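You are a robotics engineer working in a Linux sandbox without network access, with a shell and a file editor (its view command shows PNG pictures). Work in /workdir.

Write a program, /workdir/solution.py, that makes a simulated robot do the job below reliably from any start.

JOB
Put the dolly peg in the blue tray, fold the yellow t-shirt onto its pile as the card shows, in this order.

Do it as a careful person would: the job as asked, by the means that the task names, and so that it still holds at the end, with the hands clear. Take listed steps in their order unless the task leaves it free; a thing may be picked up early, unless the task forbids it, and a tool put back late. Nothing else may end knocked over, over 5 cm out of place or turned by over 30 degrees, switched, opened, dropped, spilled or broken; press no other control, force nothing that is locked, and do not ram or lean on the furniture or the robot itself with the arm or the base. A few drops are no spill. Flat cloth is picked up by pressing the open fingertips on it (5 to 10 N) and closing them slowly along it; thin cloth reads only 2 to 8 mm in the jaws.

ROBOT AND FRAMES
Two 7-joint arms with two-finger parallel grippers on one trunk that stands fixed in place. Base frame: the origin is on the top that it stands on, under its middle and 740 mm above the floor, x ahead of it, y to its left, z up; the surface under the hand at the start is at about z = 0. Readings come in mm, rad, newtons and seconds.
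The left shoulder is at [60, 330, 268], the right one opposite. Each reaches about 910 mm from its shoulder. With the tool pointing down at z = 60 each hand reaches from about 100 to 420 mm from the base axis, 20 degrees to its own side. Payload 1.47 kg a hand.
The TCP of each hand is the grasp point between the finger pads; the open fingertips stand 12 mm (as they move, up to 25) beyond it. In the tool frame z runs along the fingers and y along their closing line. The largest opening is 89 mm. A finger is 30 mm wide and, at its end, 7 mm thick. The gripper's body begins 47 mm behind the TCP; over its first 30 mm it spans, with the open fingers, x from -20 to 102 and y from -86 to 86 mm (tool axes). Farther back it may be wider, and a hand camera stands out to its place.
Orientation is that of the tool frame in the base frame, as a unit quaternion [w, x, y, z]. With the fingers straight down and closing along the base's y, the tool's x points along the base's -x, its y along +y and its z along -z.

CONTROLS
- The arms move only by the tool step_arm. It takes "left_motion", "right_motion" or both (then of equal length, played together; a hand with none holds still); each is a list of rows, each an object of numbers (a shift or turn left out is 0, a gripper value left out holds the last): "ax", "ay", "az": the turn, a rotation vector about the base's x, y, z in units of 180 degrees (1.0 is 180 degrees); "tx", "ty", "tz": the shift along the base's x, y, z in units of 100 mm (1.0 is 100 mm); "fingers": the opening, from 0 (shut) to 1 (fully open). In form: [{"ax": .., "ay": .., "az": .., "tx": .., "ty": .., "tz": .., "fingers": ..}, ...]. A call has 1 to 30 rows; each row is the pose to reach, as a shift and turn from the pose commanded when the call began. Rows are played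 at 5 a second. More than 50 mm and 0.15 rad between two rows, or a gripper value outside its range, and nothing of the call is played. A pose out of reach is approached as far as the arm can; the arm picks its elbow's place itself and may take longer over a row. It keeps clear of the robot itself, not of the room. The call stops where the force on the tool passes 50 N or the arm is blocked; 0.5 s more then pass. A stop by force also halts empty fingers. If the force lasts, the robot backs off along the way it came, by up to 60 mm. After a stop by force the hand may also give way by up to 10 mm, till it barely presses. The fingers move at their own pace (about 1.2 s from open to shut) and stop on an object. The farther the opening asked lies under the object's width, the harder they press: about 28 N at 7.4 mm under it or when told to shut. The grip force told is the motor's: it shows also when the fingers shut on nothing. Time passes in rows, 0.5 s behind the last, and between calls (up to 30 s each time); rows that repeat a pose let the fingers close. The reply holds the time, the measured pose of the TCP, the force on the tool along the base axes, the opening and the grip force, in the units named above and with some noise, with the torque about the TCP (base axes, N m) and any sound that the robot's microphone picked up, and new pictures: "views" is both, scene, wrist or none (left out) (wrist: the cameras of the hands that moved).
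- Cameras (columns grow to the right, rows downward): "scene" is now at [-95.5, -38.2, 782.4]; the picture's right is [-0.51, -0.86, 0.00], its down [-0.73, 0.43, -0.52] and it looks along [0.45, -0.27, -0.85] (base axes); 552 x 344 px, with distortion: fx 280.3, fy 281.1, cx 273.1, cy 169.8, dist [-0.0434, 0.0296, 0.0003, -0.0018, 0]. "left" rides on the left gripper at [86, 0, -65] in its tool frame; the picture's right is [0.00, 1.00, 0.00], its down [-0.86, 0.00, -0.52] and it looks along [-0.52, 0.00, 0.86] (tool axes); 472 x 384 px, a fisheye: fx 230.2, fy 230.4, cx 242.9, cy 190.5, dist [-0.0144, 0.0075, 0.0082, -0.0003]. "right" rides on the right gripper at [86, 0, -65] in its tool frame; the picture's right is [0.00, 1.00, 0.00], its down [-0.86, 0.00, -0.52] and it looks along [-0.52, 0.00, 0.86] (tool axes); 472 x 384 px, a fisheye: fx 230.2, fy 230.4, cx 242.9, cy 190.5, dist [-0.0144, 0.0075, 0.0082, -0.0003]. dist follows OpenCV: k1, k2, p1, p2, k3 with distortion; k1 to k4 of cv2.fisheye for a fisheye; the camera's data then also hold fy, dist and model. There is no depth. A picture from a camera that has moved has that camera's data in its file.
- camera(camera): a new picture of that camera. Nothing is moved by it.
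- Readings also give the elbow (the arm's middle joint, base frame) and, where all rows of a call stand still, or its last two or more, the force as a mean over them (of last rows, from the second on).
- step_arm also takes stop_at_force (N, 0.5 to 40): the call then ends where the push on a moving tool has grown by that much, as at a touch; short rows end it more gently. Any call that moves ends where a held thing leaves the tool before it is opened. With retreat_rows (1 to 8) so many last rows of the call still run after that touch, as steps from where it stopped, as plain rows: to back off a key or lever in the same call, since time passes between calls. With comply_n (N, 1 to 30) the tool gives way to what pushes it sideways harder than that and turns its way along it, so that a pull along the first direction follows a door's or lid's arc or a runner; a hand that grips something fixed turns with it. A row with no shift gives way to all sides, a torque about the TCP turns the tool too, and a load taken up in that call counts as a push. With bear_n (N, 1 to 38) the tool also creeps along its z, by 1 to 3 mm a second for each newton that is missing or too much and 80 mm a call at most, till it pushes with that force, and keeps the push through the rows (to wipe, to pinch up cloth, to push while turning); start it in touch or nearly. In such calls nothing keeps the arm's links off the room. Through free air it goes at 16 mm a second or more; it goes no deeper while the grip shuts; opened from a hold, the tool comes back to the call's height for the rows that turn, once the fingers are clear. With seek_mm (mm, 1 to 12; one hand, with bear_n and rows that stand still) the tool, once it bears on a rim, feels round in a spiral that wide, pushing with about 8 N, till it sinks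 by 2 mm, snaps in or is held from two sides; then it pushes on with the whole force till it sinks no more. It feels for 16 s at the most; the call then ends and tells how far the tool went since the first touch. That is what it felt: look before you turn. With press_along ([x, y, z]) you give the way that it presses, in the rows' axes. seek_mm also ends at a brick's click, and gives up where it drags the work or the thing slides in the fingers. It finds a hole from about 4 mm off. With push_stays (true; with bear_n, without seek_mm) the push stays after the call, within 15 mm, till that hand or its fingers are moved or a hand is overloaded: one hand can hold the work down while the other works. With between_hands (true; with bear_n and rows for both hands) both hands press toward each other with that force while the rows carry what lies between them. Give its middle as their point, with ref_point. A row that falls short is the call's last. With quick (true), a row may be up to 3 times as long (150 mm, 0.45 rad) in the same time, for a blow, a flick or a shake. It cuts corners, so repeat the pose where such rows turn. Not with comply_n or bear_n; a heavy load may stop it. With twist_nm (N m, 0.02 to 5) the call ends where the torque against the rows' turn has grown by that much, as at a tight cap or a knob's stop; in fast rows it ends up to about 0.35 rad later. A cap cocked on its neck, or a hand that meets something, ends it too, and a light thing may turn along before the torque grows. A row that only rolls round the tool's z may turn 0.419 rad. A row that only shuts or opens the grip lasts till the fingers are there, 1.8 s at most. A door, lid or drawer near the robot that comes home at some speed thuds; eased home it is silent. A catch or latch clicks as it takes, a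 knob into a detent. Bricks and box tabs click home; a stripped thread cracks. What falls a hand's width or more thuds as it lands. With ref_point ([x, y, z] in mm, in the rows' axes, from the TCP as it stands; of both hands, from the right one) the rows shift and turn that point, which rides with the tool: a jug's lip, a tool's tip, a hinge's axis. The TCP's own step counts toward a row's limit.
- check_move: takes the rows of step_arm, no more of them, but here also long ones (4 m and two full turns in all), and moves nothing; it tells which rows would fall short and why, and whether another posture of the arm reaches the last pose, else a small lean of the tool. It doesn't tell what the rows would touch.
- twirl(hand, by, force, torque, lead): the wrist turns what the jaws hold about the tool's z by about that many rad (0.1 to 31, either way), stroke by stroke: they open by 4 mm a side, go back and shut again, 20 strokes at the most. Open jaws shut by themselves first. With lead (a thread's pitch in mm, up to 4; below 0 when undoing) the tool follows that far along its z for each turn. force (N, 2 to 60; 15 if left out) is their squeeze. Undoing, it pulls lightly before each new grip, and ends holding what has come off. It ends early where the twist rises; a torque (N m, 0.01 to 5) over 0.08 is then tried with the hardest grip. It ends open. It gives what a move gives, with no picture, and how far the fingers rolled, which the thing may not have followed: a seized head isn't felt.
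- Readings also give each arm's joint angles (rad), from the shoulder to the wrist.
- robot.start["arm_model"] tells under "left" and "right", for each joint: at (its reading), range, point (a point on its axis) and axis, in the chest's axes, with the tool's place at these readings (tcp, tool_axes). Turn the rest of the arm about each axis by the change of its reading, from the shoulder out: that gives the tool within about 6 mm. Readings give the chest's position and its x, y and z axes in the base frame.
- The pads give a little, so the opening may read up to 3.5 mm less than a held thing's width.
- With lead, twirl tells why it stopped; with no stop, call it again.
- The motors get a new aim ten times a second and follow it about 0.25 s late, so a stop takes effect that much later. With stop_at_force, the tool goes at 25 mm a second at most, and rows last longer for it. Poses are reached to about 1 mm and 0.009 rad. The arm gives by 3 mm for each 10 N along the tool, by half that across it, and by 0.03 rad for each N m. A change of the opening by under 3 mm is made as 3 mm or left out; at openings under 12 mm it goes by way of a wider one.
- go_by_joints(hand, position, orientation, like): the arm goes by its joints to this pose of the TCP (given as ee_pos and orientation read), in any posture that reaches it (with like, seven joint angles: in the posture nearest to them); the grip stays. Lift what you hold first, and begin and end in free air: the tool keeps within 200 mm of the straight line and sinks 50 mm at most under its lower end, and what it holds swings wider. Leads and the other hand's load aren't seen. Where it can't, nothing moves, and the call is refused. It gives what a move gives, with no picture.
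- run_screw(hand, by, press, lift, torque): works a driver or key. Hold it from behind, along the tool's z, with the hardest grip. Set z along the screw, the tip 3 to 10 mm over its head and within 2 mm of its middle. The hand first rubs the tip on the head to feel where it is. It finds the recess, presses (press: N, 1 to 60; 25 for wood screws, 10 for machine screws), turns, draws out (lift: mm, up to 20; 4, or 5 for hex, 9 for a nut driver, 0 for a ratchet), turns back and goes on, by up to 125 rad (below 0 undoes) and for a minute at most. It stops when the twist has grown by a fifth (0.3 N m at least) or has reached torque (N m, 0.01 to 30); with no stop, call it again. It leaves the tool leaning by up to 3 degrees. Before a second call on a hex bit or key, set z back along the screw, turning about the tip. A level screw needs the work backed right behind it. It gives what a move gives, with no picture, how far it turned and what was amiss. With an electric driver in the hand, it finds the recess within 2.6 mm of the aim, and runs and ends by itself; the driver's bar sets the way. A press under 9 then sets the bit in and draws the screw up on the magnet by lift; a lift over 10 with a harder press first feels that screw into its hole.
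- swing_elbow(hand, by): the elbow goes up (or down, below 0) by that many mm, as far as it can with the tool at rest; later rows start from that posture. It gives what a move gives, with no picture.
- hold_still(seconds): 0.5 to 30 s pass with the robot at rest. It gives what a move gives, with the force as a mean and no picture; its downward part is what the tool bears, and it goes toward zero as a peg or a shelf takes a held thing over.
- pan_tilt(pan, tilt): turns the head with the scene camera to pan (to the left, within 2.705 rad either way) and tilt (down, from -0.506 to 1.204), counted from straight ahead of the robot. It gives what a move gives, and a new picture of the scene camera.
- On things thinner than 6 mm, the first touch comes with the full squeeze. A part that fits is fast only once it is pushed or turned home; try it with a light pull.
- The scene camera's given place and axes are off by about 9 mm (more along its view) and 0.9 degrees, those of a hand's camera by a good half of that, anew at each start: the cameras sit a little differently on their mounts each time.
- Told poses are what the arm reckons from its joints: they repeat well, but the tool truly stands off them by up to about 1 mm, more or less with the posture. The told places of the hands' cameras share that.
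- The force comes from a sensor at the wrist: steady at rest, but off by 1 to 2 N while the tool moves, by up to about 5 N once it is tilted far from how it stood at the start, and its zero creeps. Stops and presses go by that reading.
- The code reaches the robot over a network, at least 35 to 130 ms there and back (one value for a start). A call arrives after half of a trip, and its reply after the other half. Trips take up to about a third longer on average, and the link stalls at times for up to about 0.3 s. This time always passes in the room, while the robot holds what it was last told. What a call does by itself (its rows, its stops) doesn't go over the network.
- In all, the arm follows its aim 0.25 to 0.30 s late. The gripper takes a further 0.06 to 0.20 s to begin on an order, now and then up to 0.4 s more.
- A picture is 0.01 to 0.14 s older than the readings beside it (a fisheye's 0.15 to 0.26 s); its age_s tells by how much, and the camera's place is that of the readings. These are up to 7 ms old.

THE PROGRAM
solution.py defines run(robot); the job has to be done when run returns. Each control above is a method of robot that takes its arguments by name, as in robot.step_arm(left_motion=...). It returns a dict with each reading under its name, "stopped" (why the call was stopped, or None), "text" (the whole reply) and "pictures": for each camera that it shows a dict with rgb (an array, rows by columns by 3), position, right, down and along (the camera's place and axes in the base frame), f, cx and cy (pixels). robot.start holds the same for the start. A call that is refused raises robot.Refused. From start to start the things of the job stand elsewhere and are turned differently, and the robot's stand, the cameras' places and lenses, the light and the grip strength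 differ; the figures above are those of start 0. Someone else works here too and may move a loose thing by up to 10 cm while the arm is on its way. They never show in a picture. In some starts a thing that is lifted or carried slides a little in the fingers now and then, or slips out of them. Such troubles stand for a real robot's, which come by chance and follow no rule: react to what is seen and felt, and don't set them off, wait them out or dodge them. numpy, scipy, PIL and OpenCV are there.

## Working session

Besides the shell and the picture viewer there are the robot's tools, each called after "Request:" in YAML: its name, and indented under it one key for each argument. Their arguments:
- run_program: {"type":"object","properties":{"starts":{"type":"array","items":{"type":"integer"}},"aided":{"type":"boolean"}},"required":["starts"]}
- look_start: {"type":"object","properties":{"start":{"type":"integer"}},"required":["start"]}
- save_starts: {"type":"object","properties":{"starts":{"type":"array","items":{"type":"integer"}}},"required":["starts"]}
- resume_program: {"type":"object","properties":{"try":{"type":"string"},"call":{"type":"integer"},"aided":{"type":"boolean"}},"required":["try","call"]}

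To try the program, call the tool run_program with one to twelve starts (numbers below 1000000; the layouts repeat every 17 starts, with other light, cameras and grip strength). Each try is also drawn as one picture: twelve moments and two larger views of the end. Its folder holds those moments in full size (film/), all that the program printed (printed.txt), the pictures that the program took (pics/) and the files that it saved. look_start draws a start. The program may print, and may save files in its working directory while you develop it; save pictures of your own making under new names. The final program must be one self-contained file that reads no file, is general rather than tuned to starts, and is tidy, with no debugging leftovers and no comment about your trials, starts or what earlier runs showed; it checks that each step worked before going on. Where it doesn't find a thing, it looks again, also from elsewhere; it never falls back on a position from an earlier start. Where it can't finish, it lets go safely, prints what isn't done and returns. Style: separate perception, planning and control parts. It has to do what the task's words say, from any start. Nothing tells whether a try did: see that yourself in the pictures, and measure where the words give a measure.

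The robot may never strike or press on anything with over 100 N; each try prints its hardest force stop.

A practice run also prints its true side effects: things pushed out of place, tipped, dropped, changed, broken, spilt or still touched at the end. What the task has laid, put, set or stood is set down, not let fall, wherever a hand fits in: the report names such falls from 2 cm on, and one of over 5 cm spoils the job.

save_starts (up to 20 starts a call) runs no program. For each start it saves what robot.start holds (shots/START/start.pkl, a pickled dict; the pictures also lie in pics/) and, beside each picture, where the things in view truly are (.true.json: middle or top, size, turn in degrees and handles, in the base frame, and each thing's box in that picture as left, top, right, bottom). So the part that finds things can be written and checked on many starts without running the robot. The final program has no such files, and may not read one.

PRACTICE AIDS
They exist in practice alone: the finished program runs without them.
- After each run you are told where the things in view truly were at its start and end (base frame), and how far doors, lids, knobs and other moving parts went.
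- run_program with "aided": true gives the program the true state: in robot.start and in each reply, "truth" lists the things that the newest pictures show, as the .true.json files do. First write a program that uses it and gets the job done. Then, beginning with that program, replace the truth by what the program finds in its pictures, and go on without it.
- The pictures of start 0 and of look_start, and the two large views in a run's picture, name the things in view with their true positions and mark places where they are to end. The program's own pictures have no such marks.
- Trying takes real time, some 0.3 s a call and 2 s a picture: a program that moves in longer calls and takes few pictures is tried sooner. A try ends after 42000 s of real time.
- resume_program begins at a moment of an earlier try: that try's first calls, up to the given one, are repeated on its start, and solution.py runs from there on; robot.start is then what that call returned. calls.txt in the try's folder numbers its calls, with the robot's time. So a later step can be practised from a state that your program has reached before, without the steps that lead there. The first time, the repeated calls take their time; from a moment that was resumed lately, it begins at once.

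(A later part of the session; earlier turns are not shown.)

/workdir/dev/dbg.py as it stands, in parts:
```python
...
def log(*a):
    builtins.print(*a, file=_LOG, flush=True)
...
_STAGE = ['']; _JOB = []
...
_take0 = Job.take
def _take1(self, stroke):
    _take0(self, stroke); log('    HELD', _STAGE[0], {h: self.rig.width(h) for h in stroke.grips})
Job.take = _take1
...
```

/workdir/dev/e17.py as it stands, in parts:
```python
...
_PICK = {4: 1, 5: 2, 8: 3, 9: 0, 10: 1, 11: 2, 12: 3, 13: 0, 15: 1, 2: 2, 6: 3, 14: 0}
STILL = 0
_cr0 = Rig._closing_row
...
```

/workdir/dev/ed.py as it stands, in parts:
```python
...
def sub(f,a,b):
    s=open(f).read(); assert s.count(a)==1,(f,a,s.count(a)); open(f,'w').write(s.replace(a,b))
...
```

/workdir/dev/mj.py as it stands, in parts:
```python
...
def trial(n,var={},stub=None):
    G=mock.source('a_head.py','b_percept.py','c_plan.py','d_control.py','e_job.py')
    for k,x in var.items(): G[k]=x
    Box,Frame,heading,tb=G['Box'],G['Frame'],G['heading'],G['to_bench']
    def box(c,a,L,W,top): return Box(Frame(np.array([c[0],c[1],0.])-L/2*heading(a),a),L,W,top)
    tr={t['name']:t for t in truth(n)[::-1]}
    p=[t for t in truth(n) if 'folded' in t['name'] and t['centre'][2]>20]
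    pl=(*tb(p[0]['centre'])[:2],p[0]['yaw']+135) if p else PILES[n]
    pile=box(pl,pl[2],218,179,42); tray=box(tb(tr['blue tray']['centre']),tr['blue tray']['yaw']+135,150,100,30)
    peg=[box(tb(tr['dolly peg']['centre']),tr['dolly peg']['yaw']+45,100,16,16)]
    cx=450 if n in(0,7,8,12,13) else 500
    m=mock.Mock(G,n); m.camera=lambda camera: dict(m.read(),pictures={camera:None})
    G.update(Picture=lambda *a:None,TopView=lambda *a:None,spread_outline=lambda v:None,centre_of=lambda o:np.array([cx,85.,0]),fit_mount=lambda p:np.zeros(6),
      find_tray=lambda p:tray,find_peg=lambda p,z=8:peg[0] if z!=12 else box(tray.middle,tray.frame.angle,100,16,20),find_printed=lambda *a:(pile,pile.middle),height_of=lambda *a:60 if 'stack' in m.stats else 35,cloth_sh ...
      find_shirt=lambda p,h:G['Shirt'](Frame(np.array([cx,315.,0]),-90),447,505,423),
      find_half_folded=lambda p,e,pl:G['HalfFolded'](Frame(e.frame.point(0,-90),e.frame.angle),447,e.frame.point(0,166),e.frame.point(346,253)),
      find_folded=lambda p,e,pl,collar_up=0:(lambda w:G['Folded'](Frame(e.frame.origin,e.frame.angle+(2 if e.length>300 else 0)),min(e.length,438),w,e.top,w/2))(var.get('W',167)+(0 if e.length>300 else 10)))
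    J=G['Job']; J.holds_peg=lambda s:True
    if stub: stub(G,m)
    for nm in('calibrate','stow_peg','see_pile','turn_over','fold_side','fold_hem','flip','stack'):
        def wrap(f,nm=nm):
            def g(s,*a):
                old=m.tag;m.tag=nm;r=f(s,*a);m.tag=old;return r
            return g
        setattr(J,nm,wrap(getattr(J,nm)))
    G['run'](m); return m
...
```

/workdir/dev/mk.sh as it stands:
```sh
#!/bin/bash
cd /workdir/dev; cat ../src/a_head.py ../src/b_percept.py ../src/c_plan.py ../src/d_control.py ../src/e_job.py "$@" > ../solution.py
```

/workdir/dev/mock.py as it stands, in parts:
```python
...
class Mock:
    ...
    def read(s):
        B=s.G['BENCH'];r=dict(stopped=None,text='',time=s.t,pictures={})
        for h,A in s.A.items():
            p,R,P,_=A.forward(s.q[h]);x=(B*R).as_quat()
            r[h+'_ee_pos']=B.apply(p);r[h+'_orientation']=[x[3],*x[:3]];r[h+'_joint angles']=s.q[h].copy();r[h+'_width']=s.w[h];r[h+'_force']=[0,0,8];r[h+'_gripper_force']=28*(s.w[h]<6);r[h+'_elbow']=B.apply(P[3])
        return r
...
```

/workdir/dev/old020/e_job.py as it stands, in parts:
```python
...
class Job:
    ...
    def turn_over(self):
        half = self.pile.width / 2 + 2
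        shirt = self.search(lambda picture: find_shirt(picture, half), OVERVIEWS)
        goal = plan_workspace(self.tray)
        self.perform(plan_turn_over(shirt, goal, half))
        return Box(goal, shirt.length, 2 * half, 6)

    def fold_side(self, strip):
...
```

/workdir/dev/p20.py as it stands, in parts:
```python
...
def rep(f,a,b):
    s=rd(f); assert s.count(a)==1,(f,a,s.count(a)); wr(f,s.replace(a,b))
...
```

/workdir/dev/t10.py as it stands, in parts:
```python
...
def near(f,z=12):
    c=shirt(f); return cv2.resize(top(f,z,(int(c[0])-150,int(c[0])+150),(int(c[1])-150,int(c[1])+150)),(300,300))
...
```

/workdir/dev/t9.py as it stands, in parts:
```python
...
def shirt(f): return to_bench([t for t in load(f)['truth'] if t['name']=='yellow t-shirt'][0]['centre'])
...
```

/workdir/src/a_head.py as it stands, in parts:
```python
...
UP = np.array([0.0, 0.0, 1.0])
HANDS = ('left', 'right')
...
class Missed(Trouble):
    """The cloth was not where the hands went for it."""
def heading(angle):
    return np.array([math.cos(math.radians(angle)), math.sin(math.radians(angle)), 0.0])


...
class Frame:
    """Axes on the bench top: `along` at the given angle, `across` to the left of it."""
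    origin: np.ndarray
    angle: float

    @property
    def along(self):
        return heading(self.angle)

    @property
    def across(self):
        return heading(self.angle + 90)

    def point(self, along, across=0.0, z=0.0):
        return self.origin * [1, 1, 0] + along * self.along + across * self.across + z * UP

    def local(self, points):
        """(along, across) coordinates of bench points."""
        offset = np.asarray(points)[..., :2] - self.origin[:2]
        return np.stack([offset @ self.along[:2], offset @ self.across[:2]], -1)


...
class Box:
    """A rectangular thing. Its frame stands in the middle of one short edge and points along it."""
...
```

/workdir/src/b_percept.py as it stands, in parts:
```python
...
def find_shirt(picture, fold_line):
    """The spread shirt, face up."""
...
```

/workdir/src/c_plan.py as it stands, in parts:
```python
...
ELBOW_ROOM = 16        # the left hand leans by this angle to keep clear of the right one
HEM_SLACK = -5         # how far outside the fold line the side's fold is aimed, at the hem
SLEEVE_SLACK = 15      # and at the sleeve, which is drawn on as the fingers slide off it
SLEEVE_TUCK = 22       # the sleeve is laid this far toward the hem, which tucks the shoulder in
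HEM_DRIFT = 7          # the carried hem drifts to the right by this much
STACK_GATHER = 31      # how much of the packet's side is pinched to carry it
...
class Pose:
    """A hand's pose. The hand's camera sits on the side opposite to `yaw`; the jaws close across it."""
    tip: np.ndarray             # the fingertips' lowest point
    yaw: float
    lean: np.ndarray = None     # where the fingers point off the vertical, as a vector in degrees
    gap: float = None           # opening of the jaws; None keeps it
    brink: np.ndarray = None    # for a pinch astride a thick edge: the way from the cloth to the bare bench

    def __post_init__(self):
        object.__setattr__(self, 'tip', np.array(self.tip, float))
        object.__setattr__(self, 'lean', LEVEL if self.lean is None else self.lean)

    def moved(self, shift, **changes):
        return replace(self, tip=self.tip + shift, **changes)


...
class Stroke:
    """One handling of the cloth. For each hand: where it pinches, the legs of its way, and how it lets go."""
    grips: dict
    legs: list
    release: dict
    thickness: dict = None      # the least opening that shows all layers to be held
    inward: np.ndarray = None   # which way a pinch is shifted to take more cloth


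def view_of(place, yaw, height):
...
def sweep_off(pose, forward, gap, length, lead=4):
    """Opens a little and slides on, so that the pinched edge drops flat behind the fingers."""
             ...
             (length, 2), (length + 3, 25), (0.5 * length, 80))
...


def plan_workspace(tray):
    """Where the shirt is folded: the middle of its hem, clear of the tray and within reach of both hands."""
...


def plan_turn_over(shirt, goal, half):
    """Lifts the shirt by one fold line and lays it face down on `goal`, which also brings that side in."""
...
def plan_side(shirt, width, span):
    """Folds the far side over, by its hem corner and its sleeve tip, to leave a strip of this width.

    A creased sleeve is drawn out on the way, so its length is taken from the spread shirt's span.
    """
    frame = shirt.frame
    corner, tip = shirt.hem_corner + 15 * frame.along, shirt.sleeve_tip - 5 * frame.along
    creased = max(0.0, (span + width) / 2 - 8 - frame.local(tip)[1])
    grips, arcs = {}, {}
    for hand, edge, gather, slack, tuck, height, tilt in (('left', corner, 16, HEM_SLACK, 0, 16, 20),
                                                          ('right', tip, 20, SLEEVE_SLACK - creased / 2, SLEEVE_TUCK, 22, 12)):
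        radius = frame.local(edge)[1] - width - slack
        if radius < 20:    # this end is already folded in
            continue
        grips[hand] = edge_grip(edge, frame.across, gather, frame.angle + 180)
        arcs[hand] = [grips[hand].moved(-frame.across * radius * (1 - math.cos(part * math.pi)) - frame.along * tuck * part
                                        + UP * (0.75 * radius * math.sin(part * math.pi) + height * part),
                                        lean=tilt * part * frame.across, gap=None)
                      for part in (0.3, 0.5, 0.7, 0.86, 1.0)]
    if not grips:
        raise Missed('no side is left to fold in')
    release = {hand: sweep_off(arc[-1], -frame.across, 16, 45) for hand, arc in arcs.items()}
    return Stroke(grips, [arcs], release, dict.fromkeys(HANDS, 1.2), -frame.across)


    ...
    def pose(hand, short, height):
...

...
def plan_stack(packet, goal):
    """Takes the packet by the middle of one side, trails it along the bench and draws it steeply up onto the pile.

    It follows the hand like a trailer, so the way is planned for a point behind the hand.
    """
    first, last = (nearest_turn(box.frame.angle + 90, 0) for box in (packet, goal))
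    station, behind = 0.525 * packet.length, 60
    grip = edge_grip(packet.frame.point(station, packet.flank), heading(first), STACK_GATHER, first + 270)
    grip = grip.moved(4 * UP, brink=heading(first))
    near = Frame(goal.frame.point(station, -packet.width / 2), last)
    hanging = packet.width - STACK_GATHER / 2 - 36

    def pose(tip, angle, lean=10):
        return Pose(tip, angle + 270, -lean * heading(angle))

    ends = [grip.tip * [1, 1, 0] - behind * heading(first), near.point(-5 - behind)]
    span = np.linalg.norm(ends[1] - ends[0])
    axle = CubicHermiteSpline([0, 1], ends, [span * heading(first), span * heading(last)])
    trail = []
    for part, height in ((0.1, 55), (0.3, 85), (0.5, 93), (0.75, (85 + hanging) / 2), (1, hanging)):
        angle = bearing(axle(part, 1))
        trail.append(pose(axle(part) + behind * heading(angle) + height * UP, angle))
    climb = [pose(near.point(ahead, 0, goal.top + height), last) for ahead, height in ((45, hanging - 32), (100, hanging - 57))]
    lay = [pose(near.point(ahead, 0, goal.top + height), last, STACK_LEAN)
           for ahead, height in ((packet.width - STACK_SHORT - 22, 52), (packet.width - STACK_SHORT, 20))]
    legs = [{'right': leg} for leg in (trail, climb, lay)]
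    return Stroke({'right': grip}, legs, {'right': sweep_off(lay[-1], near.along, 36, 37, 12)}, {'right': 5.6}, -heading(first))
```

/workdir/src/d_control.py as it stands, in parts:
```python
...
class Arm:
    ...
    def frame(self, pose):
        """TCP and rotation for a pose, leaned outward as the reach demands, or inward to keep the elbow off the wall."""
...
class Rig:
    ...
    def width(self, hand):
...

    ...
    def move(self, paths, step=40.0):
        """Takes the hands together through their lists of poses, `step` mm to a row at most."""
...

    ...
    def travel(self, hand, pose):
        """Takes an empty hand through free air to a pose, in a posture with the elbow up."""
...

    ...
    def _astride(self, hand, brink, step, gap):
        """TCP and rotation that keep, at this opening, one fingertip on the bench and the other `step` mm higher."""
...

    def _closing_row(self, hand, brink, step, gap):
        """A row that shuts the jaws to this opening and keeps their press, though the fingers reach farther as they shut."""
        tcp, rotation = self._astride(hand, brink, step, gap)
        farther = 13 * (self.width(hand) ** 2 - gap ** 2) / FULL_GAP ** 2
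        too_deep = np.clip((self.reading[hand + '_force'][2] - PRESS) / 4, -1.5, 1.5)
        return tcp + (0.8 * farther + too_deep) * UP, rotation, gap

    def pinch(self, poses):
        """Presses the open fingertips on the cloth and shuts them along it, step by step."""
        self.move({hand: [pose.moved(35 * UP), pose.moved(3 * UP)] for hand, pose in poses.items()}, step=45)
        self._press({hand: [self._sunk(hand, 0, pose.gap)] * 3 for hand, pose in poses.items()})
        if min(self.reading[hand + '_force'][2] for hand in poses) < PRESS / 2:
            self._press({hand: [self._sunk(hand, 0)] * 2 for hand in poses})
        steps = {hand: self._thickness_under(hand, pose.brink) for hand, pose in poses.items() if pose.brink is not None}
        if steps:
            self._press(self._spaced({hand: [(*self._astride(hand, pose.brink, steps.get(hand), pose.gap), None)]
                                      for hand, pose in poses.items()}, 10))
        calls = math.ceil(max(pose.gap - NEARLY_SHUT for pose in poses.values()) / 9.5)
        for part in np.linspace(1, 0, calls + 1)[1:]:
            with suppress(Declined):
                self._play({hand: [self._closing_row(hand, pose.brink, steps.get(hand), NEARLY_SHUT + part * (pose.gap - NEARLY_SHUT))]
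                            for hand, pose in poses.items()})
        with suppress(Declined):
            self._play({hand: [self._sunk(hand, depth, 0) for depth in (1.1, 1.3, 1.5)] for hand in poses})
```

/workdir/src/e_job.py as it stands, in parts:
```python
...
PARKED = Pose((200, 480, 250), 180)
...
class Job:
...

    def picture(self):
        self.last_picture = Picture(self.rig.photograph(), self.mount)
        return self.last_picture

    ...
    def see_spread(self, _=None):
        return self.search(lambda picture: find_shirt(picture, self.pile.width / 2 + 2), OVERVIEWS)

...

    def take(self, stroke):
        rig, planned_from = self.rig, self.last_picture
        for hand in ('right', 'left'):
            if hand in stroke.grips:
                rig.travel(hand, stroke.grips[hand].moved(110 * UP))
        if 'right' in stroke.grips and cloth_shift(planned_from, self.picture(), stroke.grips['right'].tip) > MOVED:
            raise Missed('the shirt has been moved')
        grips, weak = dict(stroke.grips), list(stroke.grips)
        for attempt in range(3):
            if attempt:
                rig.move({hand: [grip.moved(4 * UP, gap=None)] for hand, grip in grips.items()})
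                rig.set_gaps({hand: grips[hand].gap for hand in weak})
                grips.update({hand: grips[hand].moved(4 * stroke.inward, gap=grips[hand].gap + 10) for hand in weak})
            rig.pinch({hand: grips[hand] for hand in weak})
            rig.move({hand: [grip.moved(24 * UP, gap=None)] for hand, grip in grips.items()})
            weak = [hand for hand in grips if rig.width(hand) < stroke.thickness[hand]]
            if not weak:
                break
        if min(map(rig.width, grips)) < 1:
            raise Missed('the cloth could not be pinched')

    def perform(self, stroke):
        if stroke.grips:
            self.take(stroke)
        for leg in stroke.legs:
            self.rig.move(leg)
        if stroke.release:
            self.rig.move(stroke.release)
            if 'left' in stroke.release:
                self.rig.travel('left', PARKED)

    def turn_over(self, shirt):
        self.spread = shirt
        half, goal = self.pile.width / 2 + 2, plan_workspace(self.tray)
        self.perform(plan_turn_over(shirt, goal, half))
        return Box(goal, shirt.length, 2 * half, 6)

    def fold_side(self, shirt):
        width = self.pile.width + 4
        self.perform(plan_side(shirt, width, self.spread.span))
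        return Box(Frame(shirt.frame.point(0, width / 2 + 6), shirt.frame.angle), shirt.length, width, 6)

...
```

```bash
cd /workdir/dev; export PYTHONPATH=.:$PYTHONPATH; mkdir -p old029; cp ../src/* old029/; cat p20.py | head -20; cat > p29.py <<'E'
from p20 import *
rep('c_plan.py','HEM_SLACK = -5 ','HEM_SLACK = -8 ')
rep('c_plan.py','HEM_DRIFT = 7 ','HEM_DRIFT = 6 ')
rep('c_plan.py',"""    brink: np.ndarray = None    # for a pinch astride a thick edge: the way from the cloth to the bare bench
""","""    brink: np.ndarray = None    # for a pinch astride a thick edge: the way from the cloth to the bare bench
    anchored: bool = False      # in such a pinch the inner fingertip stays in place, so that no layer is dragged
""")
rep('c_plan.py',"""    inward: np.ndarray = None   # which way a pinch is shifted to take more cloth
""","""    inward: np.ndarray = None   # which way a pinch is shifted to take more cloth
    back: np.ndarray = None     # which way the hand's way must then be shifted, if at all
""")
rep('c_plan.py',"(span + width) / 2 - 8 -","(span + width) / 2 - 11 -")
rep('c_plan.py',"dict.fromkeys(HANDS, 1.2), -frame.across)","dict.fromkeys(HANDS, 1.2), -frame.across, frame.across)")
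rep('c_plan.py',"grip.moved(4 * UP, brink=heading(first))","grip.moved(4 * UP, brink=heading(first), anchored=True)")
rep('c_plan.py',"""    return Stroke({'right': grip}, legs, {'right': sweep_off(lay[-1], near.along, 36, 37, 12)}, {'right': 5.6}, -heading(first))""",
"""    release = {'right': sweep_off(lay[-1], near.along, 36, 37, 12)}
    return Stroke({'right': grip}, legs, release, {'right': 5.6}, -heading(first), -near.along)""")
rep('d_control.py',"""    def _closing_row(self, hand, brink, step, gap):""","""    def _closing_row(self, hand, pose, step, gap):""")
rep('d_control.py',"""        tcp, rotation = self._astride(hand, brink, step, gap)
        farther""","""        tcp, rotation = self._astride(hand, pose.brink, step, gap)
        if pose.anchored:
            tcp = tcp - pose.brink * (self.width(hand) - gap) / 2
        farther""")
rep('d_control.py',"self._closing_row(hand, pose.brink, steps","self._closing_row(hand, pose, steps")
rep('e_job.py',"""    def take(self, stroke):
""","""    def take(self, stroke):
        \"\"\"Pinches the cloth, again and deeper where too little is held. Tells how much deeper, for each hand.\"\"\"
""")
rep('e_job.py',"""            raise Missed('the cloth could not be pinched')
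""","""            raise Missed('the cloth could not be pinched')
        return {hand: grip.gap - stroke.grips[hand].gap for hand, grip in grips.items()}
""")
rep('e_job.py',"""        if stroke.grips:
            self.take(stroke)
        for leg in stroke.legs:
            self.rig.move(leg)
        if stroke.release:
            self.rig.move(stroke.release)
            if 'left' in stroke.release:
                self.rig.travel('left', PARKED)
""","""        deeper = self.take(stroke) if stroke.grips else {}
        for leg in (*stroke.legs, stroke.release):
            if stroke.back is not None:
                leg = {hand: [pose.moved(deeper[hand] * stroke.back) for pose in path] for hand, path in leg.items()}
            self.rig.move(leg)
        if 'left' in stroke.release:
            self.rig.travel('left', PARKED)
""")
rep('e_job.py',"find_shirt(picture, self.pile.width / 2 + 2)","find_shirt(picture, self.fold_line)")
rep('e_job.py',"""        half, goal = self.pile.width / 2 + 2, plan_workspace(self.tray)
        self.perform(plan_turn_over(shirt, goal, half))
        return Box(goal, shirt.length, 2 * half, 6)
""","""        goal = plan_workspace(self.tray)
        self.perform(plan_turn_over(shirt, goal, self.fold_line))
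        return Box(goal, shirt.length, 2 * self.fold_line, 6)
""")
rep('e_job.py',"width = self.pile.width + 4","width = 2 * self.fold_line + 6")
rep('e_job.py',"""    def picture(self):""","""    @property
    def fold_line(self):
        \"\"\"How far from its middle the shirt is folded: inside the pile's edge, as the folds loosen when it is carried.\"\"\"
        return self.pile.width / 2 - 4

    def picture(self):""")
E
python p29.py
python - <<'E'
import re
s=open('e17.py').read()
s=re.sub(r"VAR = .*\n","VAR = {}\n",s,count=1)
s=s[:s.index('STILL = 0')]+s[s.index('_g0 = '):]
open('e18.py','w').write(s)
s=open('dbg.py').read()
s=s.replace("""    _take0(self, stroke); log('    HELD', _STAGE[0], {h: self.rig.width(h) for h in stroke.grips})""","""    r = _take0(self, stroke); log('    HELD', _STAGE[0], {h: self.rig.width(h) for h in stroke.grips}); return r""")
open('dbg.py','w').write(s)
s=open('mj.py').read()
s=s.replace("447,505,423","447,517,423").replace("e.frame.point(0,-90)","e.frame.point(0,-84)").replace("var.get('W',167)","var.get('W',160)")
open('mj.py','w').write(s)
E
python mj.py 0 4 6 10 16; cat e18.py | cut -c1-100
```

```text
from ed import *
import re
def rd(f): return open('/workdir/src/'+f).read()
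def wr(f,s): open('/workdir/src/'+f,'w').write(s)
def rep(f,a,b):
    s=rd(f); assert s.count(a)==1,(f,a,s.count(a)); wr(f,s.replace(a,b))
def cut(f,a,b,new):
    s=rd(f); i=s.index(a); j=s.index(b,i) if b else len(s); wr(f,s[:i]+new+s[j:])
if __name__=='__main__':
  rep('a_head.py','from scipy.ndimage','from scipy.interpolate import CubicHermiteSpline\nfrom scipy.ndimage')
  cut('b_percept.py','def find_peg','def spread_outline','''def find_peg(picture, z=8.0):
    """The patch of bare wood that has the shape of a dolly peg and lies on the bench, in the tray or on cloth."""
    view = TopView(picture, z)
    dyed = view.yellowness > (0.82 * np.median(view.yellowness[view.yellow]) if view.yellow.sum() > 5000 else 0.36)
    pegs = []
    for outline in view.outlines(opened(closed((view.warmth > 0.12) & ~opened(dyed, 3), 2), 3), 700):
        around = outline + 10 * normals_of(outline)
        peg = enclosing_box(outline, z + 8 + 4 * (view.at(view.cloth, around).mean() > 0.3))
        if (85 < peg.length < 115 and 9 < peg.width < 34 and area(outline) > 0.6 * peg.length * peg.width
                and np.median(view.warmth[view.region(outline)]) > 0.19 and view.at(view.cool | view.cloth, around).mean() > 0.8):
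calibrate  gap=253(0) elbY=-254(0) col=198(10) card=10(16) llim=98(0) llean=-0(16) rlim=46(6) rlean=-2(0) err=-0(0) t=14(0)
stow_peg   gap=160(0) elbY=-247(16) col=190(16) card=117(6) llim=112(0) llean=-0(4) rlim=35(16) rlean=-13(16) err=-0(4) t=45(16)
see_pile   gap=87(0) elbY=-227(16) col=247(16) card=82(10) llim=112(0) llean=-0(4) rlim=79(4) rlean=-28(16) err=-0(16) t=235(16)
           gap=253(0) elbY=-208(0) col=264(0) card=118(10) llim=112(0) llean=-0(4) rlim=62(16) rlean=-24(16) err=-0(16) t=185(16)
turn_over  gap=182(10) elbY=-224(0) col=156(0) card=26(6) llim=88(10) llean=-22(4) rlim=30(0) rlean=-30(10) err=-0(4) t=87(16)
fold_side  gap=115(10) elbY=-199(0) col=119(0) card=67(10) llim=112(0) llean=-20(10) rlim=41(0) rlean=-12(0) err=-0(0) t=113(16)
fold_hem   gap=44(0) elbY=-221(6) col=146(0) card=113(0) llim=89(10) llean=-26(0) rlim=20(0) rlean=-22(0) err=-0(10) t=142(16)
flip       gap=46(0) elbY=-306(6) col=116(6) card=89(6) llim=27(6) llean=-26(10) rlim=3(0) rlean=-15(10) err=-0(6) t=176(16)
stack      gap=330(10) elbY=-158(6) col=337(6) card=52(10) llim=112(0) llean=-0(4) rlim=88(6) rlean=-33(16) err=-0(0) t=230(16)
WATCH.update(stack=['right'])
VAR = {}
_run0 = run
_TRAYS = {0: [206, 18], 1: [348, -30], 2: [211, -72], 3: [297, 28], 4: [212, -28], 5: [205, -67], 6:
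_PICK = {4: 1, 5: 2, 8: 3, 9: 0, 10: 1, 11: 2, 12: 3, 13: 0, 15: 1, 2: 2, 6: 3, 14: 0}
_g0 = plan_stack_goal
def plan_stack_goal(*a):
    g = _g0(*a); log('    goal', fmt(g), 'pile', fmt(a[1])); return g
def run(robot):
    tray = [t for t in robot.start.get('truth') or [] if t['name'] == 'blue tray']
    lay = min(_TRAYS, key=lambda k: np.linalg.norm(np.array(_TRAYS[k]) - tray[0]['centre'][:2])) if 
    n = _PICK.get(lay, 0); v = VAR.get(n, {}); log('variant', n, v, 'layout', lay)
    globals().update(v)
    try:
        _run0(robot)
    except Exception: log(traceback.format_exc()); raise
```

```bash
cd /workdir/dev; ./mk.sh dbg.py e18.py; python -c "import ast;ast.parse(open('../solution.py').read())"
```

```text
(no output)
```

Request:
run_program:
  starts: [50,51,52,54,55,56,58,59,60,74,65,78]
  aided: true

```text
start 50: the program ran to its end; ended at 277 s after 197 calls; force stops 0; side effects: none; picture: runs/030_start50/film.png
truly, at the start (base frame, mm): dolly peg middle [600.0, -433.0, 8.0], turned 178.0 degrees; dolly tray top [200.0, -55.0, 4.0], turned 128.0 degrees; yellow t-shirt middle [413.0, -294.0, 2.0], its own corners (two of the hem, then the upper outer ends) [[694.0, -248.0, 2.0], [459.0, -13.0, 2.0], [153.0, -197.0, 3.0], [510.0, -554.0, 3.0]], the middle of its top edge [269.0, -438.0, 2.0], 100% lying open; folding card middle [378.0, -759.0, 133.0], turned 135.0 degrees; blue tray middle [200.0, -55.0, 15.0], turned 128.0 degrees
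truly, at the end (base frame, mm): dolly peg middle [199.0, -57.0, 12.0], turned -143.0 degrees; dolly tray top [200.0, -55.0, 4.0], turned 128.0 degrees; yellow t-shirt middle [812.0, -552.0, 55.0], its own corners (two of the hem, then the upper outer ends) [[764.0, -644.0, 43.0], [698.0, -561.0, 46.0], [847.0, -597.0, 50.0], [725.0, -545.0, 73.0]], the middle of its top edge [715.0, -614.0, 43.0], 26% lying open; folded yellow t-shirt middle [804.0, -559.0, 31.0], turned 132.0 degrees; folded yellow t-shirt middle [806.0, -558.0, 10.0], turned 130.0 degrees

start 51: the program ran to its end; ended at 270 s after 201 calls; force stops 0; side effects: none; picture: runs/030_start51/film.png
truly, at the start (base frame, mm): dolly peg middle [642.0, -356.0, 8.0], turned -111.0 degrees; dolly tray top [206.0, 18.0, 4.0], turned 109.0 degrees; yellow t-shirt middle [377.0, -259.0, 2.0], its own corners (two of the hem, then the upper outer ends) [[659.0, -213.0, 2.0], [424.0, 22.0, 2.0], [118.0, -162.0, 3.0], [475.0, -519.0, 3.0]], the middle of its top edge [234.0, -402.0, 2.0], 100% lying open; folding card middle [363.0, -704.0, 133.0], turned 128.0 degrees; blue tray middle [206.0, 18.0, 15.0], turned 109.0 degrees; folded yellow t-shirt middle [725.0, -537.0, 31.0], turned 108.0 degrees; folded yellow t-shirt middle [733.0, -542.0, 10.0], turned 106.0 degrees
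truly, at the end (base frame, mm): dolly peg middle [201.0, 16.0, 12.0], turned -161.0 degrees; dolly tray top [206.0, 18.0, 4.0], turned 109.0 degrees; yellow t-shirt middle [739.0, -541.0, 54.0], its own corners (two of the hem, then the upper outer ends) [[664.0, -648.0, 47.0], [625.0, -508.0, 46.0], [754.0, -597.0, 50.0], [669.0, -496.0, 57.0]], the middle of its top edge [629.0, -575.0, 43.0], 28% lying open; folded yellow t-shirt middle [725.0, -537.0, 31.0], turned 108.0 degrees; folded yellow t-shirt middle [733.0, -542.0, 10.0], turned 106.0 degrees; folding card middle [363.0, -704.0, 133.0], turned 128.0 degrees; blue tray middle [206.0, 18.0, 15.0], turned 109.0 degrees

start 52: the program ran to its end; ended at 284 s after 199 calls; force stops 0; side effects: none; picture: runs/030_start52/film.png
truly, at the start (base frame, mm): dolly peg middle [668.0, -346.0, 8.0], turned 178.0 degrees; dolly tray top [348.0, -30.0, 4.0], turned 130.0 degrees; yellow t-shirt middle [413.0, -294.0, 2.0], its own corners (two of the hem, then the upper outer ends) [[694.0, -248.0, 2.0], [459.0, -13.0, 2.0], [153.0, -197.0, 3.0], [510.0, -554.0, 3.0]], the middle of its top edge [269.0, -438.0, 2.0], 100% lying open; folding card middle [314.0, -692.0, 133.0], turned 138.0 degrees; blue tray middle [348.0, -30.0, 15.0], turned 130.0 degrees
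truly, at the end (base frame, mm): dolly peg middle [345.0, -34.0, 12.0], turned -140.0 degrees; dolly tray top [348.0, -30.0, 4.0], turned 130.0 degrees; yellow t-shirt middle [734.0, -579.0, 54.0], its own corners (two of the hem, then the upper outer ends) [[683.0, -679.0, 48.0], [622.0, -573.0, 46.0], [751.0, -642.0, 51.0], [656.0, -553.0, 57.0]], the middle of its top edge [632.0, -639.0, 43.0], 28% lying open; folded yellow t-shirt middle [725.0, -583.0, 31.0], turned 122.0 degrees; folded yellow t-shirt middle [727.0, -583.0, 10.0], turned 119.0 degrees; blue tray middle [348.0, -30.0, 15.0], turned 130.0 degrees; folding card middle [314.0, -692.0, 133.0], turned 138.0 degrees

start 54: the program ran to its end; ended at 264 s after 197 calls; force stops 0; side effects: none; picture: runs/030_start54/film.png
truly, at the start (base frame, mm): dolly peg middle [622.0, -398.0, 8.0], turned -128.0 degrees; dolly tray top [297.0, 28.0, 4.0], turned 142.0 degrees; yellow t-shirt middle [413.0, -294.0, 2.0], its own corners (two of the hem, then the upper outer ends) [[694.0, -248.0, 2.0], [459.0, -13.0, 2.0], [153.0, -197.0, 3.0], [510.0, -554.0, 3.0]], the middle of its top edge [269.0, -438.0, 2.0], 100% lying open; blue tray middle [297.0, 28.0, 15.0], turned 142.0 degrees; folding card middle [478.0, -796.0, 133.0], turned 123.0 degrees; folded yellow t-shirt middle [735.0, -554.0, 31.0], turned 130.0 degrees
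truly, at the end (base frame, mm): dolly peg middle [295.0, 24.0, 12.0], turned -128.0 degrees; dolly tray top [297.0, 28.0, 4.0], turned 142.0 degrees; yellow t-shirt middle [747.0, -545.0, 54.0], its own corners (two of the hem, then the upper outer ends) [[699.0, -650.0, 43.0], [633.0, -564.0, 47.0], [790.0, -600.0, 51.0], [659.0, -532.0, 60.0]], the middle of its top edge [655.0, -613.0, 43.0], 26% lying open; folded yellow t-shirt middle [735.0, -554.0, 31.0], turned 130.0 degrees; folded yellow t-shirt middle [735.0, -552.0, 10.0], turned 127.0 degrees; blue tray middle [297.0, 28.0, 15.0], turned 142.0 degrees; folding card middle [478.0, -796.0, 133.0], turned 123.0 degrees

start 55: the program ran to its end; ended at 138 s after 102 calls; force stops 0; side effects: none; picture: runs/030_start55/film.png
truly, at the start (base frame, mm): dolly peg middle [665.0, -393.0, 8.0], turned -126.0 degrees; dolly tray top [212.0, -28.0, 4.0], turned 141.0 degrees; yellow t-shirt middle [413.0, -294.0, 2.0], its own corners (two of the hem, then the upper outer ends) [[694.0, -248.0, 2.0], [459.0, -13.0, 2.0], [153.0, -197.0, 3.0], [510.0, -554.0, 3.0]], the middle of its top edge [269.0, -438.0, 2.0], 100% lying open; folding card middle [465.0, -758.0, 133.0], turned 134.0 degrees; blue tray middle [212.0, -28.0, 15.0], turned 141.0 degrees
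truly, at the end (base frame, mm): dolly peg middle [211.0, -31.0, 12.0], turned -130.0 degrees; dolly tray top [212.0, -28.0, 4.0], turned 141.0 degrees; yellow t-shirt middle [493.0, -282.0, 8.0], its own corners (two of the hem, then the upper outer ends) [[334.0, -119.0, 14.0], [492.0, -67.0, 2.0], [697.0, -266.0, 1.0], [558.0, -336.0, 20.0]], the middle of its top edge [548.0, -474.0, 4.0], 73% lying open; folded yellow t-shirt middle [797.0, -512.0, 31.0], turned 135.0 degrees; folded yellow t-shirt middle [800.0, -513.0, 10.0], turned 133.0 degrees; blue tray middle [212.0, -28.0, 15.0], turned 141.0 degrees
Not done: folding the yellow t-shirt onto its pile (a move was refused (it found no way there; nothing moved)).

start 56: the program ran to its end; ended at 294 s after 200 calls; force stops 0; side effects: none; picture: runs/030_start56/film.png
truly, at the start (base frame, mm): dolly peg middle [650.0, -437.0, 8.0], turned -120.0 degrees; dolly tray top [205.0, -67.0, 4.0], turned 133.0 degrees; yellow t-shirt middle [413.0, -294.0, 2.0], its own corners (two of the hem, then the upper outer ends) [[694.0, -248.0, 2.0], [459.0, -13.0, 2.0], [153.0, -197.0, 3.0], [510.0, -554.0, 3.0]], the middle of its top edge [269.0, -438.0, 2.0], 100% lying open; folding card middle [341.0, -692.0, 133.0], turned 134.0 degrees; blue tray middle [205.0, -67.0, 15.0], turned 133.0 degrees
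truly, at the end (base frame, mm): dolly peg middle [202.0, -69.0, 12.0], turned -136.0 degrees; dolly tray top [205.0, -67.0, 4.0], turned 133.0 degrees; yellow t-shirt middle [770.0, -543.0, 53.0], its own corners (two of the hem, then the upper outer ends) [[759.0, -654.0, 43.0], [691.0, -592.0, 46.0], [817.0, -591.0, 51.0], [689.0, -554.0, 57.0]], the middle of its top edge [716.0, -651.0, 43.0], 28% lying open; folded yellow t-shirt middle [760.0, -553.0, 31.0], turned 152.0 degrees; folded yellow t-shirt middle [767.0, -557.0, 10.0], turned 149.0 degrees; folding card middle [341.0, -692.0, 133.0], turned 134.0 degrees

start 58: the program ran to its end; ended at 264 s after 200 calls; force stops 0; side effects: none; picture: runs/030_start58/film.png
truly, at the start (base frame, mm): dolly peg middle [662.0, -328.0, 8.0], turned -173.0 degrees; dolly tray top [266.0, 59.0, 4.0], turned 153.0 degrees; yellow t-shirt middle [377.0, -259.0, 2.0], its own corners (two of the hem, then the upper outer ends) [[659.0, -213.0, 2.0], [424.0, 22.0, 2.0], [118.0, -162.0, 3.0], [475.0, -519.0, 3.0]], the middle of its top edge [234.0, -402.0, 2.0], 100% lying open; blue tray middle [266.0, 59.0, 15.0], turned 153.0 degrees; folding card middle [360.0, -714.0, 133.0], turned 143.0 degrees; folded yellow t-shirt middle [746.0, -534.0, 31.0], turned 161.0 degrees
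truly, at the end (base frame, mm): dolly peg middle [265.0, 55.0, 12.0], turned -117.0 degrees; dolly tray top [266.0, 59.0, 4.0], turned 153.0 degrees; yellow t-shirt middle [746.0, -523.0, 53.0], its own corners (two of the hem, then the upper outer ends) [[790.0, -644.0, 50.0], [649.0, -596.0, 46.0], [796.0, -550.0, 50.0], [665.0, -536.0, 57.0]], the middle of its top edge [710.0, -634.0, 43.0], 29% lying open; folded yellow t-shirt middle [746.0, -534.0, 31.0], turned 161.0 degrees; folded yellow t-shirt middle [748.0, -531.0, 10.0], turned 159.0 degrees; blue tray middle [266.0, 59.0, 15.0], turned 153.0 degrees; folding card middle [360.0, -714.0, 133.0], turned 143.0 degrees

start 59: the program ran to its end; ended at 282 s after 199 calls; force stops 0; side effects: none; picture: runs/030_start59/film.png
truly, at the start (base frame, mm): dolly peg middle [634.0, -295.0, 8.0], turned 58.0 degrees; dolly tray top [236.0, -4.0, 4.0], turned 171.0 degrees; yellow t-shirt middle [377.0, -259.0, 2.0], its own corners (two of the hem, then the upper outer ends) [[659.0, -213.0, 2.0], [424.0, 22.0, 2.0], [118.0, -162.0, 3.0], [475.0, -519.0, 3.0]], the middle of its top edge [234.0, -402.0, 2.0], 100% lying open; folding card middle [358.0, -735.0, 133.0], turned 129.0 degrees; folded yellow t-shirt middle [682.0, -572.0, 31.0], turned 137.0 degrees; blue tray middle [236.0, -4.0, 15.0], turned 171.0 degrees; folded yellow t-shirt middle [685.0, -573.0, 10.0], turned 134.0 degrees
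truly, at the end (base frame, mm): dolly peg middle [237.0, -4.0, 12.0], turned 81.0 degrees; dolly tray top [236.0, -4.0, 4.0], turned 171.0 degrees; yellow t-shirt middle [692.0, -562.0, 53.0], its own corners (two of the hem, then the upper outer ends) [[666.0, -687.0, 43.0], [569.0, -582.0, 46.0], [733.0, -607.0, 50.0], [620.0, -529.0, 60.0]], the middle of its top edge [605.0, -640.0, 43.0], 28% lying open; folded yellow t-shirt middle [682.0, -572.0, 31.0], turned 137.0 degrees; folded yellow t-shirt middle [685.0, -573.0, 10.0], turned 134.0 degrees; folding card middle [358.0, -735.0, 133.0], turned 129.0 degrees; blue tray middle [236.0, -4.0, 15.0], turned 171.0 degrees

start 60: the program ran to its end; ended at 278 s after 199 calls; force stops 0; side effects: none; picture: runs/030_start60/film.png
truly, at the start (base frame, mm): dolly peg middle [630.0, -434.0, 8.0], turned -126.0 degrees; dolly tray top [198.0, -33.0, 4.0], turned 161.0 degrees; yellow t-shirt middle [413.0, -294.0, 2.0], its own corners (two of the hem, then the upper outer ends) [[694.0, -248.0, 2.0], [459.0, -13.0, 2.0], [153.0, -197.0, 3.0], [510.0, -554.0, 3.0]], the middle of its top edge [269.0, -438.0, 2.0], 100% lying open; blue tray middle [198.0, -33.0, 15.0], turned 161.0 degrees; folding card middle [429.0, -806.0, 133.0], turned 131.0 degrees; folded yellow t-shirt middle [739.0, -597.0, 31.0], turned 111.0 degrees; folded yellow t-shirt middle [746.0, -602.0, 10.0], turned 108.0 degrees
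truly, at the end (base frame, mm): dolly peg middle [198.0, -37.0, 12.0], turned -110.0 degrees; dolly tray top [198.0, -33.0, 4.0], turned 161.0 degrees; yellow t-shirt middle [753.0, -596.0, 54.0], its own corners (two of the hem, then the upper outer ends) [[677.0, -692.0, 43.0], [639.0, -575.0, 47.0], [763.0, -656.0, 50.0], [698.0, -536.0, 63.0]], the middle of its top edge [643.0, -635.0, 43.0], 27% lying open; folded yellow t-shirt middle [739.0, -597.0, 31.0], turned 111.0 degrees; folded yellow t-shirt middle [746.0, -602.0, 10.0], turned 108.0 degrees; folding card middle [429.0, -806.0, 133.0], turned 131.0 degrees

start 74: the program ran to its end; ended at 268 s after 202 calls; force stops 0; side effects: none; picture: runs/030_start74/film.png
truly, at the start (base frame, mm): dolly peg middle [729.0, -387.0, 8.0], turned -127.0 degrees; dolly tray top [202.0, -37.0, 4.0], turned 167.0 degrees; yellow t-shirt middle [413.0, -294.0, 2.0], its own corners (two of the hem, then the upper outer ends) [[694.0, -248.0, 2.0], [459.0, -13.0, 2.0], [153.0, -197.0, 3.0], [510.0, -554.0, 3.0]], the middle of its top edge [269.0, -438.0, 2.0], 100% lying open; blue tray middle [202.0, -37.0, 15.0], turned 167.0 degrees; folding card middle [468.0, -789.0, 133.0], turned 139.0 degrees
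truly, at the end (base frame, mm): dolly peg middle [203.0, -42.0, 12.0], turned -103.0 degrees; dolly tray top [202.0, -37.0, 4.0], turned 167.0 degrees; yellow t-shirt middle [757.0, -607.0, 54.0], its own corners (two of the hem, then the upper outer ends) [[770.0, -721.0, 44.0], [670.0, -683.0, 46.0], [809.0, -646.0, 50.0], [685.0, -614.0, 63.0]], the middle of its top edge [723.0, -719.0, 43.0], 27% lying open; folded yellow t-shirt middle [752.0, -619.0, 31.0], turned 163.0 degrees; folded yellow t-shirt middle [753.0, -616.0, 10.0], turned 160.0 degrees; folding card middle [468.0, -789.0, 133.0], turned 139.0 degrees

start 65: the program ran to its end; ended at 281 s after 198 calls; force stops 0; side effects: none; picture: runs/030_start65/film.png
truly, at the start (base frame, mm): dolly peg middle [615.0, -438.0, 8.0], turned -159.0 degrees; dolly tray top [222.0, -54.0, 4.0], turned 123.0 degrees; yellow t-shirt middle [413.0, -294.0, 2.0], its own corners (two of the hem, then the upper outer ends) [[694.0, -248.0, 2.0], [459.0, -13.0, 2.0], [153.0, -197.0, 3.0], [510.0, -554.0, 3.0]], the middle of its top edge [269.0, -438.0, 2.0], 100% lying open; blue tray middle [222.0, -54.0, 15.0], turned 123.0 degrees; folding card middle [450.0, -814.0, 133.0], turned 138.0 degrees
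truly, at the end (base frame, mm): dolly peg middle [220.0, -56.0, 12.0], turned -148.0 degrees; dolly tray top [222.0, -54.0, 4.0], turned 123.0 degrees; yellow t-shirt middle [790.0, -576.0, 53.0], its own corners (two of the hem, then the upper outer ends) [[744.0, -679.0, 43.0], [672.0, -584.0, 46.0], [831.0, -623.0, 51.0], [707.0, -559.0, 58.0]], the middle of its top edge [695.0, -647.0, 43.0], 28% lying open; folded yellow t-shirt middle [783.0, -580.0, 31.0], turned 125.0 degrees; folded yellow t-shirt middle [784.0, -578.0, 10.0], turned 122.0 degrees; folding card middle [450.0, -814.0, 133.0], turned 138.0 degrees; blue tray middle [222.0, -54.0, 15.0], turned 123.0 degrees

start 78: the program ran to its end; ended at 292 s after 202 calls; force stops 0; side effects: none; picture: runs/030_start78/film.png
truly, at the start (base frame, mm): dolly peg middle [635.0, -478.0, 8.0], turned -126.0 degrees; dolly tray top [242.0, -54.0, 4.0], turned 140.0 degrees; yellow t-shirt middle [413.0, -294.0, 2.0], its own corners (two of the hem, then the upper outer ends) [[694.0, -248.0, 2.0], [459.0, -13.0, 2.0], [153.0, -197.0, 3.0], [510.0, -554.0, 3.0]], the middle of its top edge [269.0, -438.0, 2.0], 100% lying open; blue tray middle [242.0, -54.0, 15.0], turned 140.0 degrees; folding card middle [295.0, -668.0, 133.0], turned 137.0 degrees
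truly, at the end (base frame, mm): dolly peg middle [239.0, -57.0, 12.0], turned -131.0 degrees; dolly tray top [242.0, -54.0, 4.0], turned 140.0 degrees; yellow t-shirt middle [787.0, -607.0, 53.0], its own corners (two of the hem, then the upper outer ends) [[682.0, -669.0, 43.0], [679.0, -563.0, 47.0], [790.0, -674.0, 51.0], [747.0, -542.0, 60.0]], the middle of its top edge [672.0, -623.0, 43.0], 28% lying open; folded yellow t-shirt middle [768.0, -602.0, 31.0], turned 103.0 degrees; folded yellow t-shirt middle [775.0, -607.0, 10.0], turned 100.0 degrees; blue tray middle [242.0, -54.0, 15.0], turned 140.0 degrees
```

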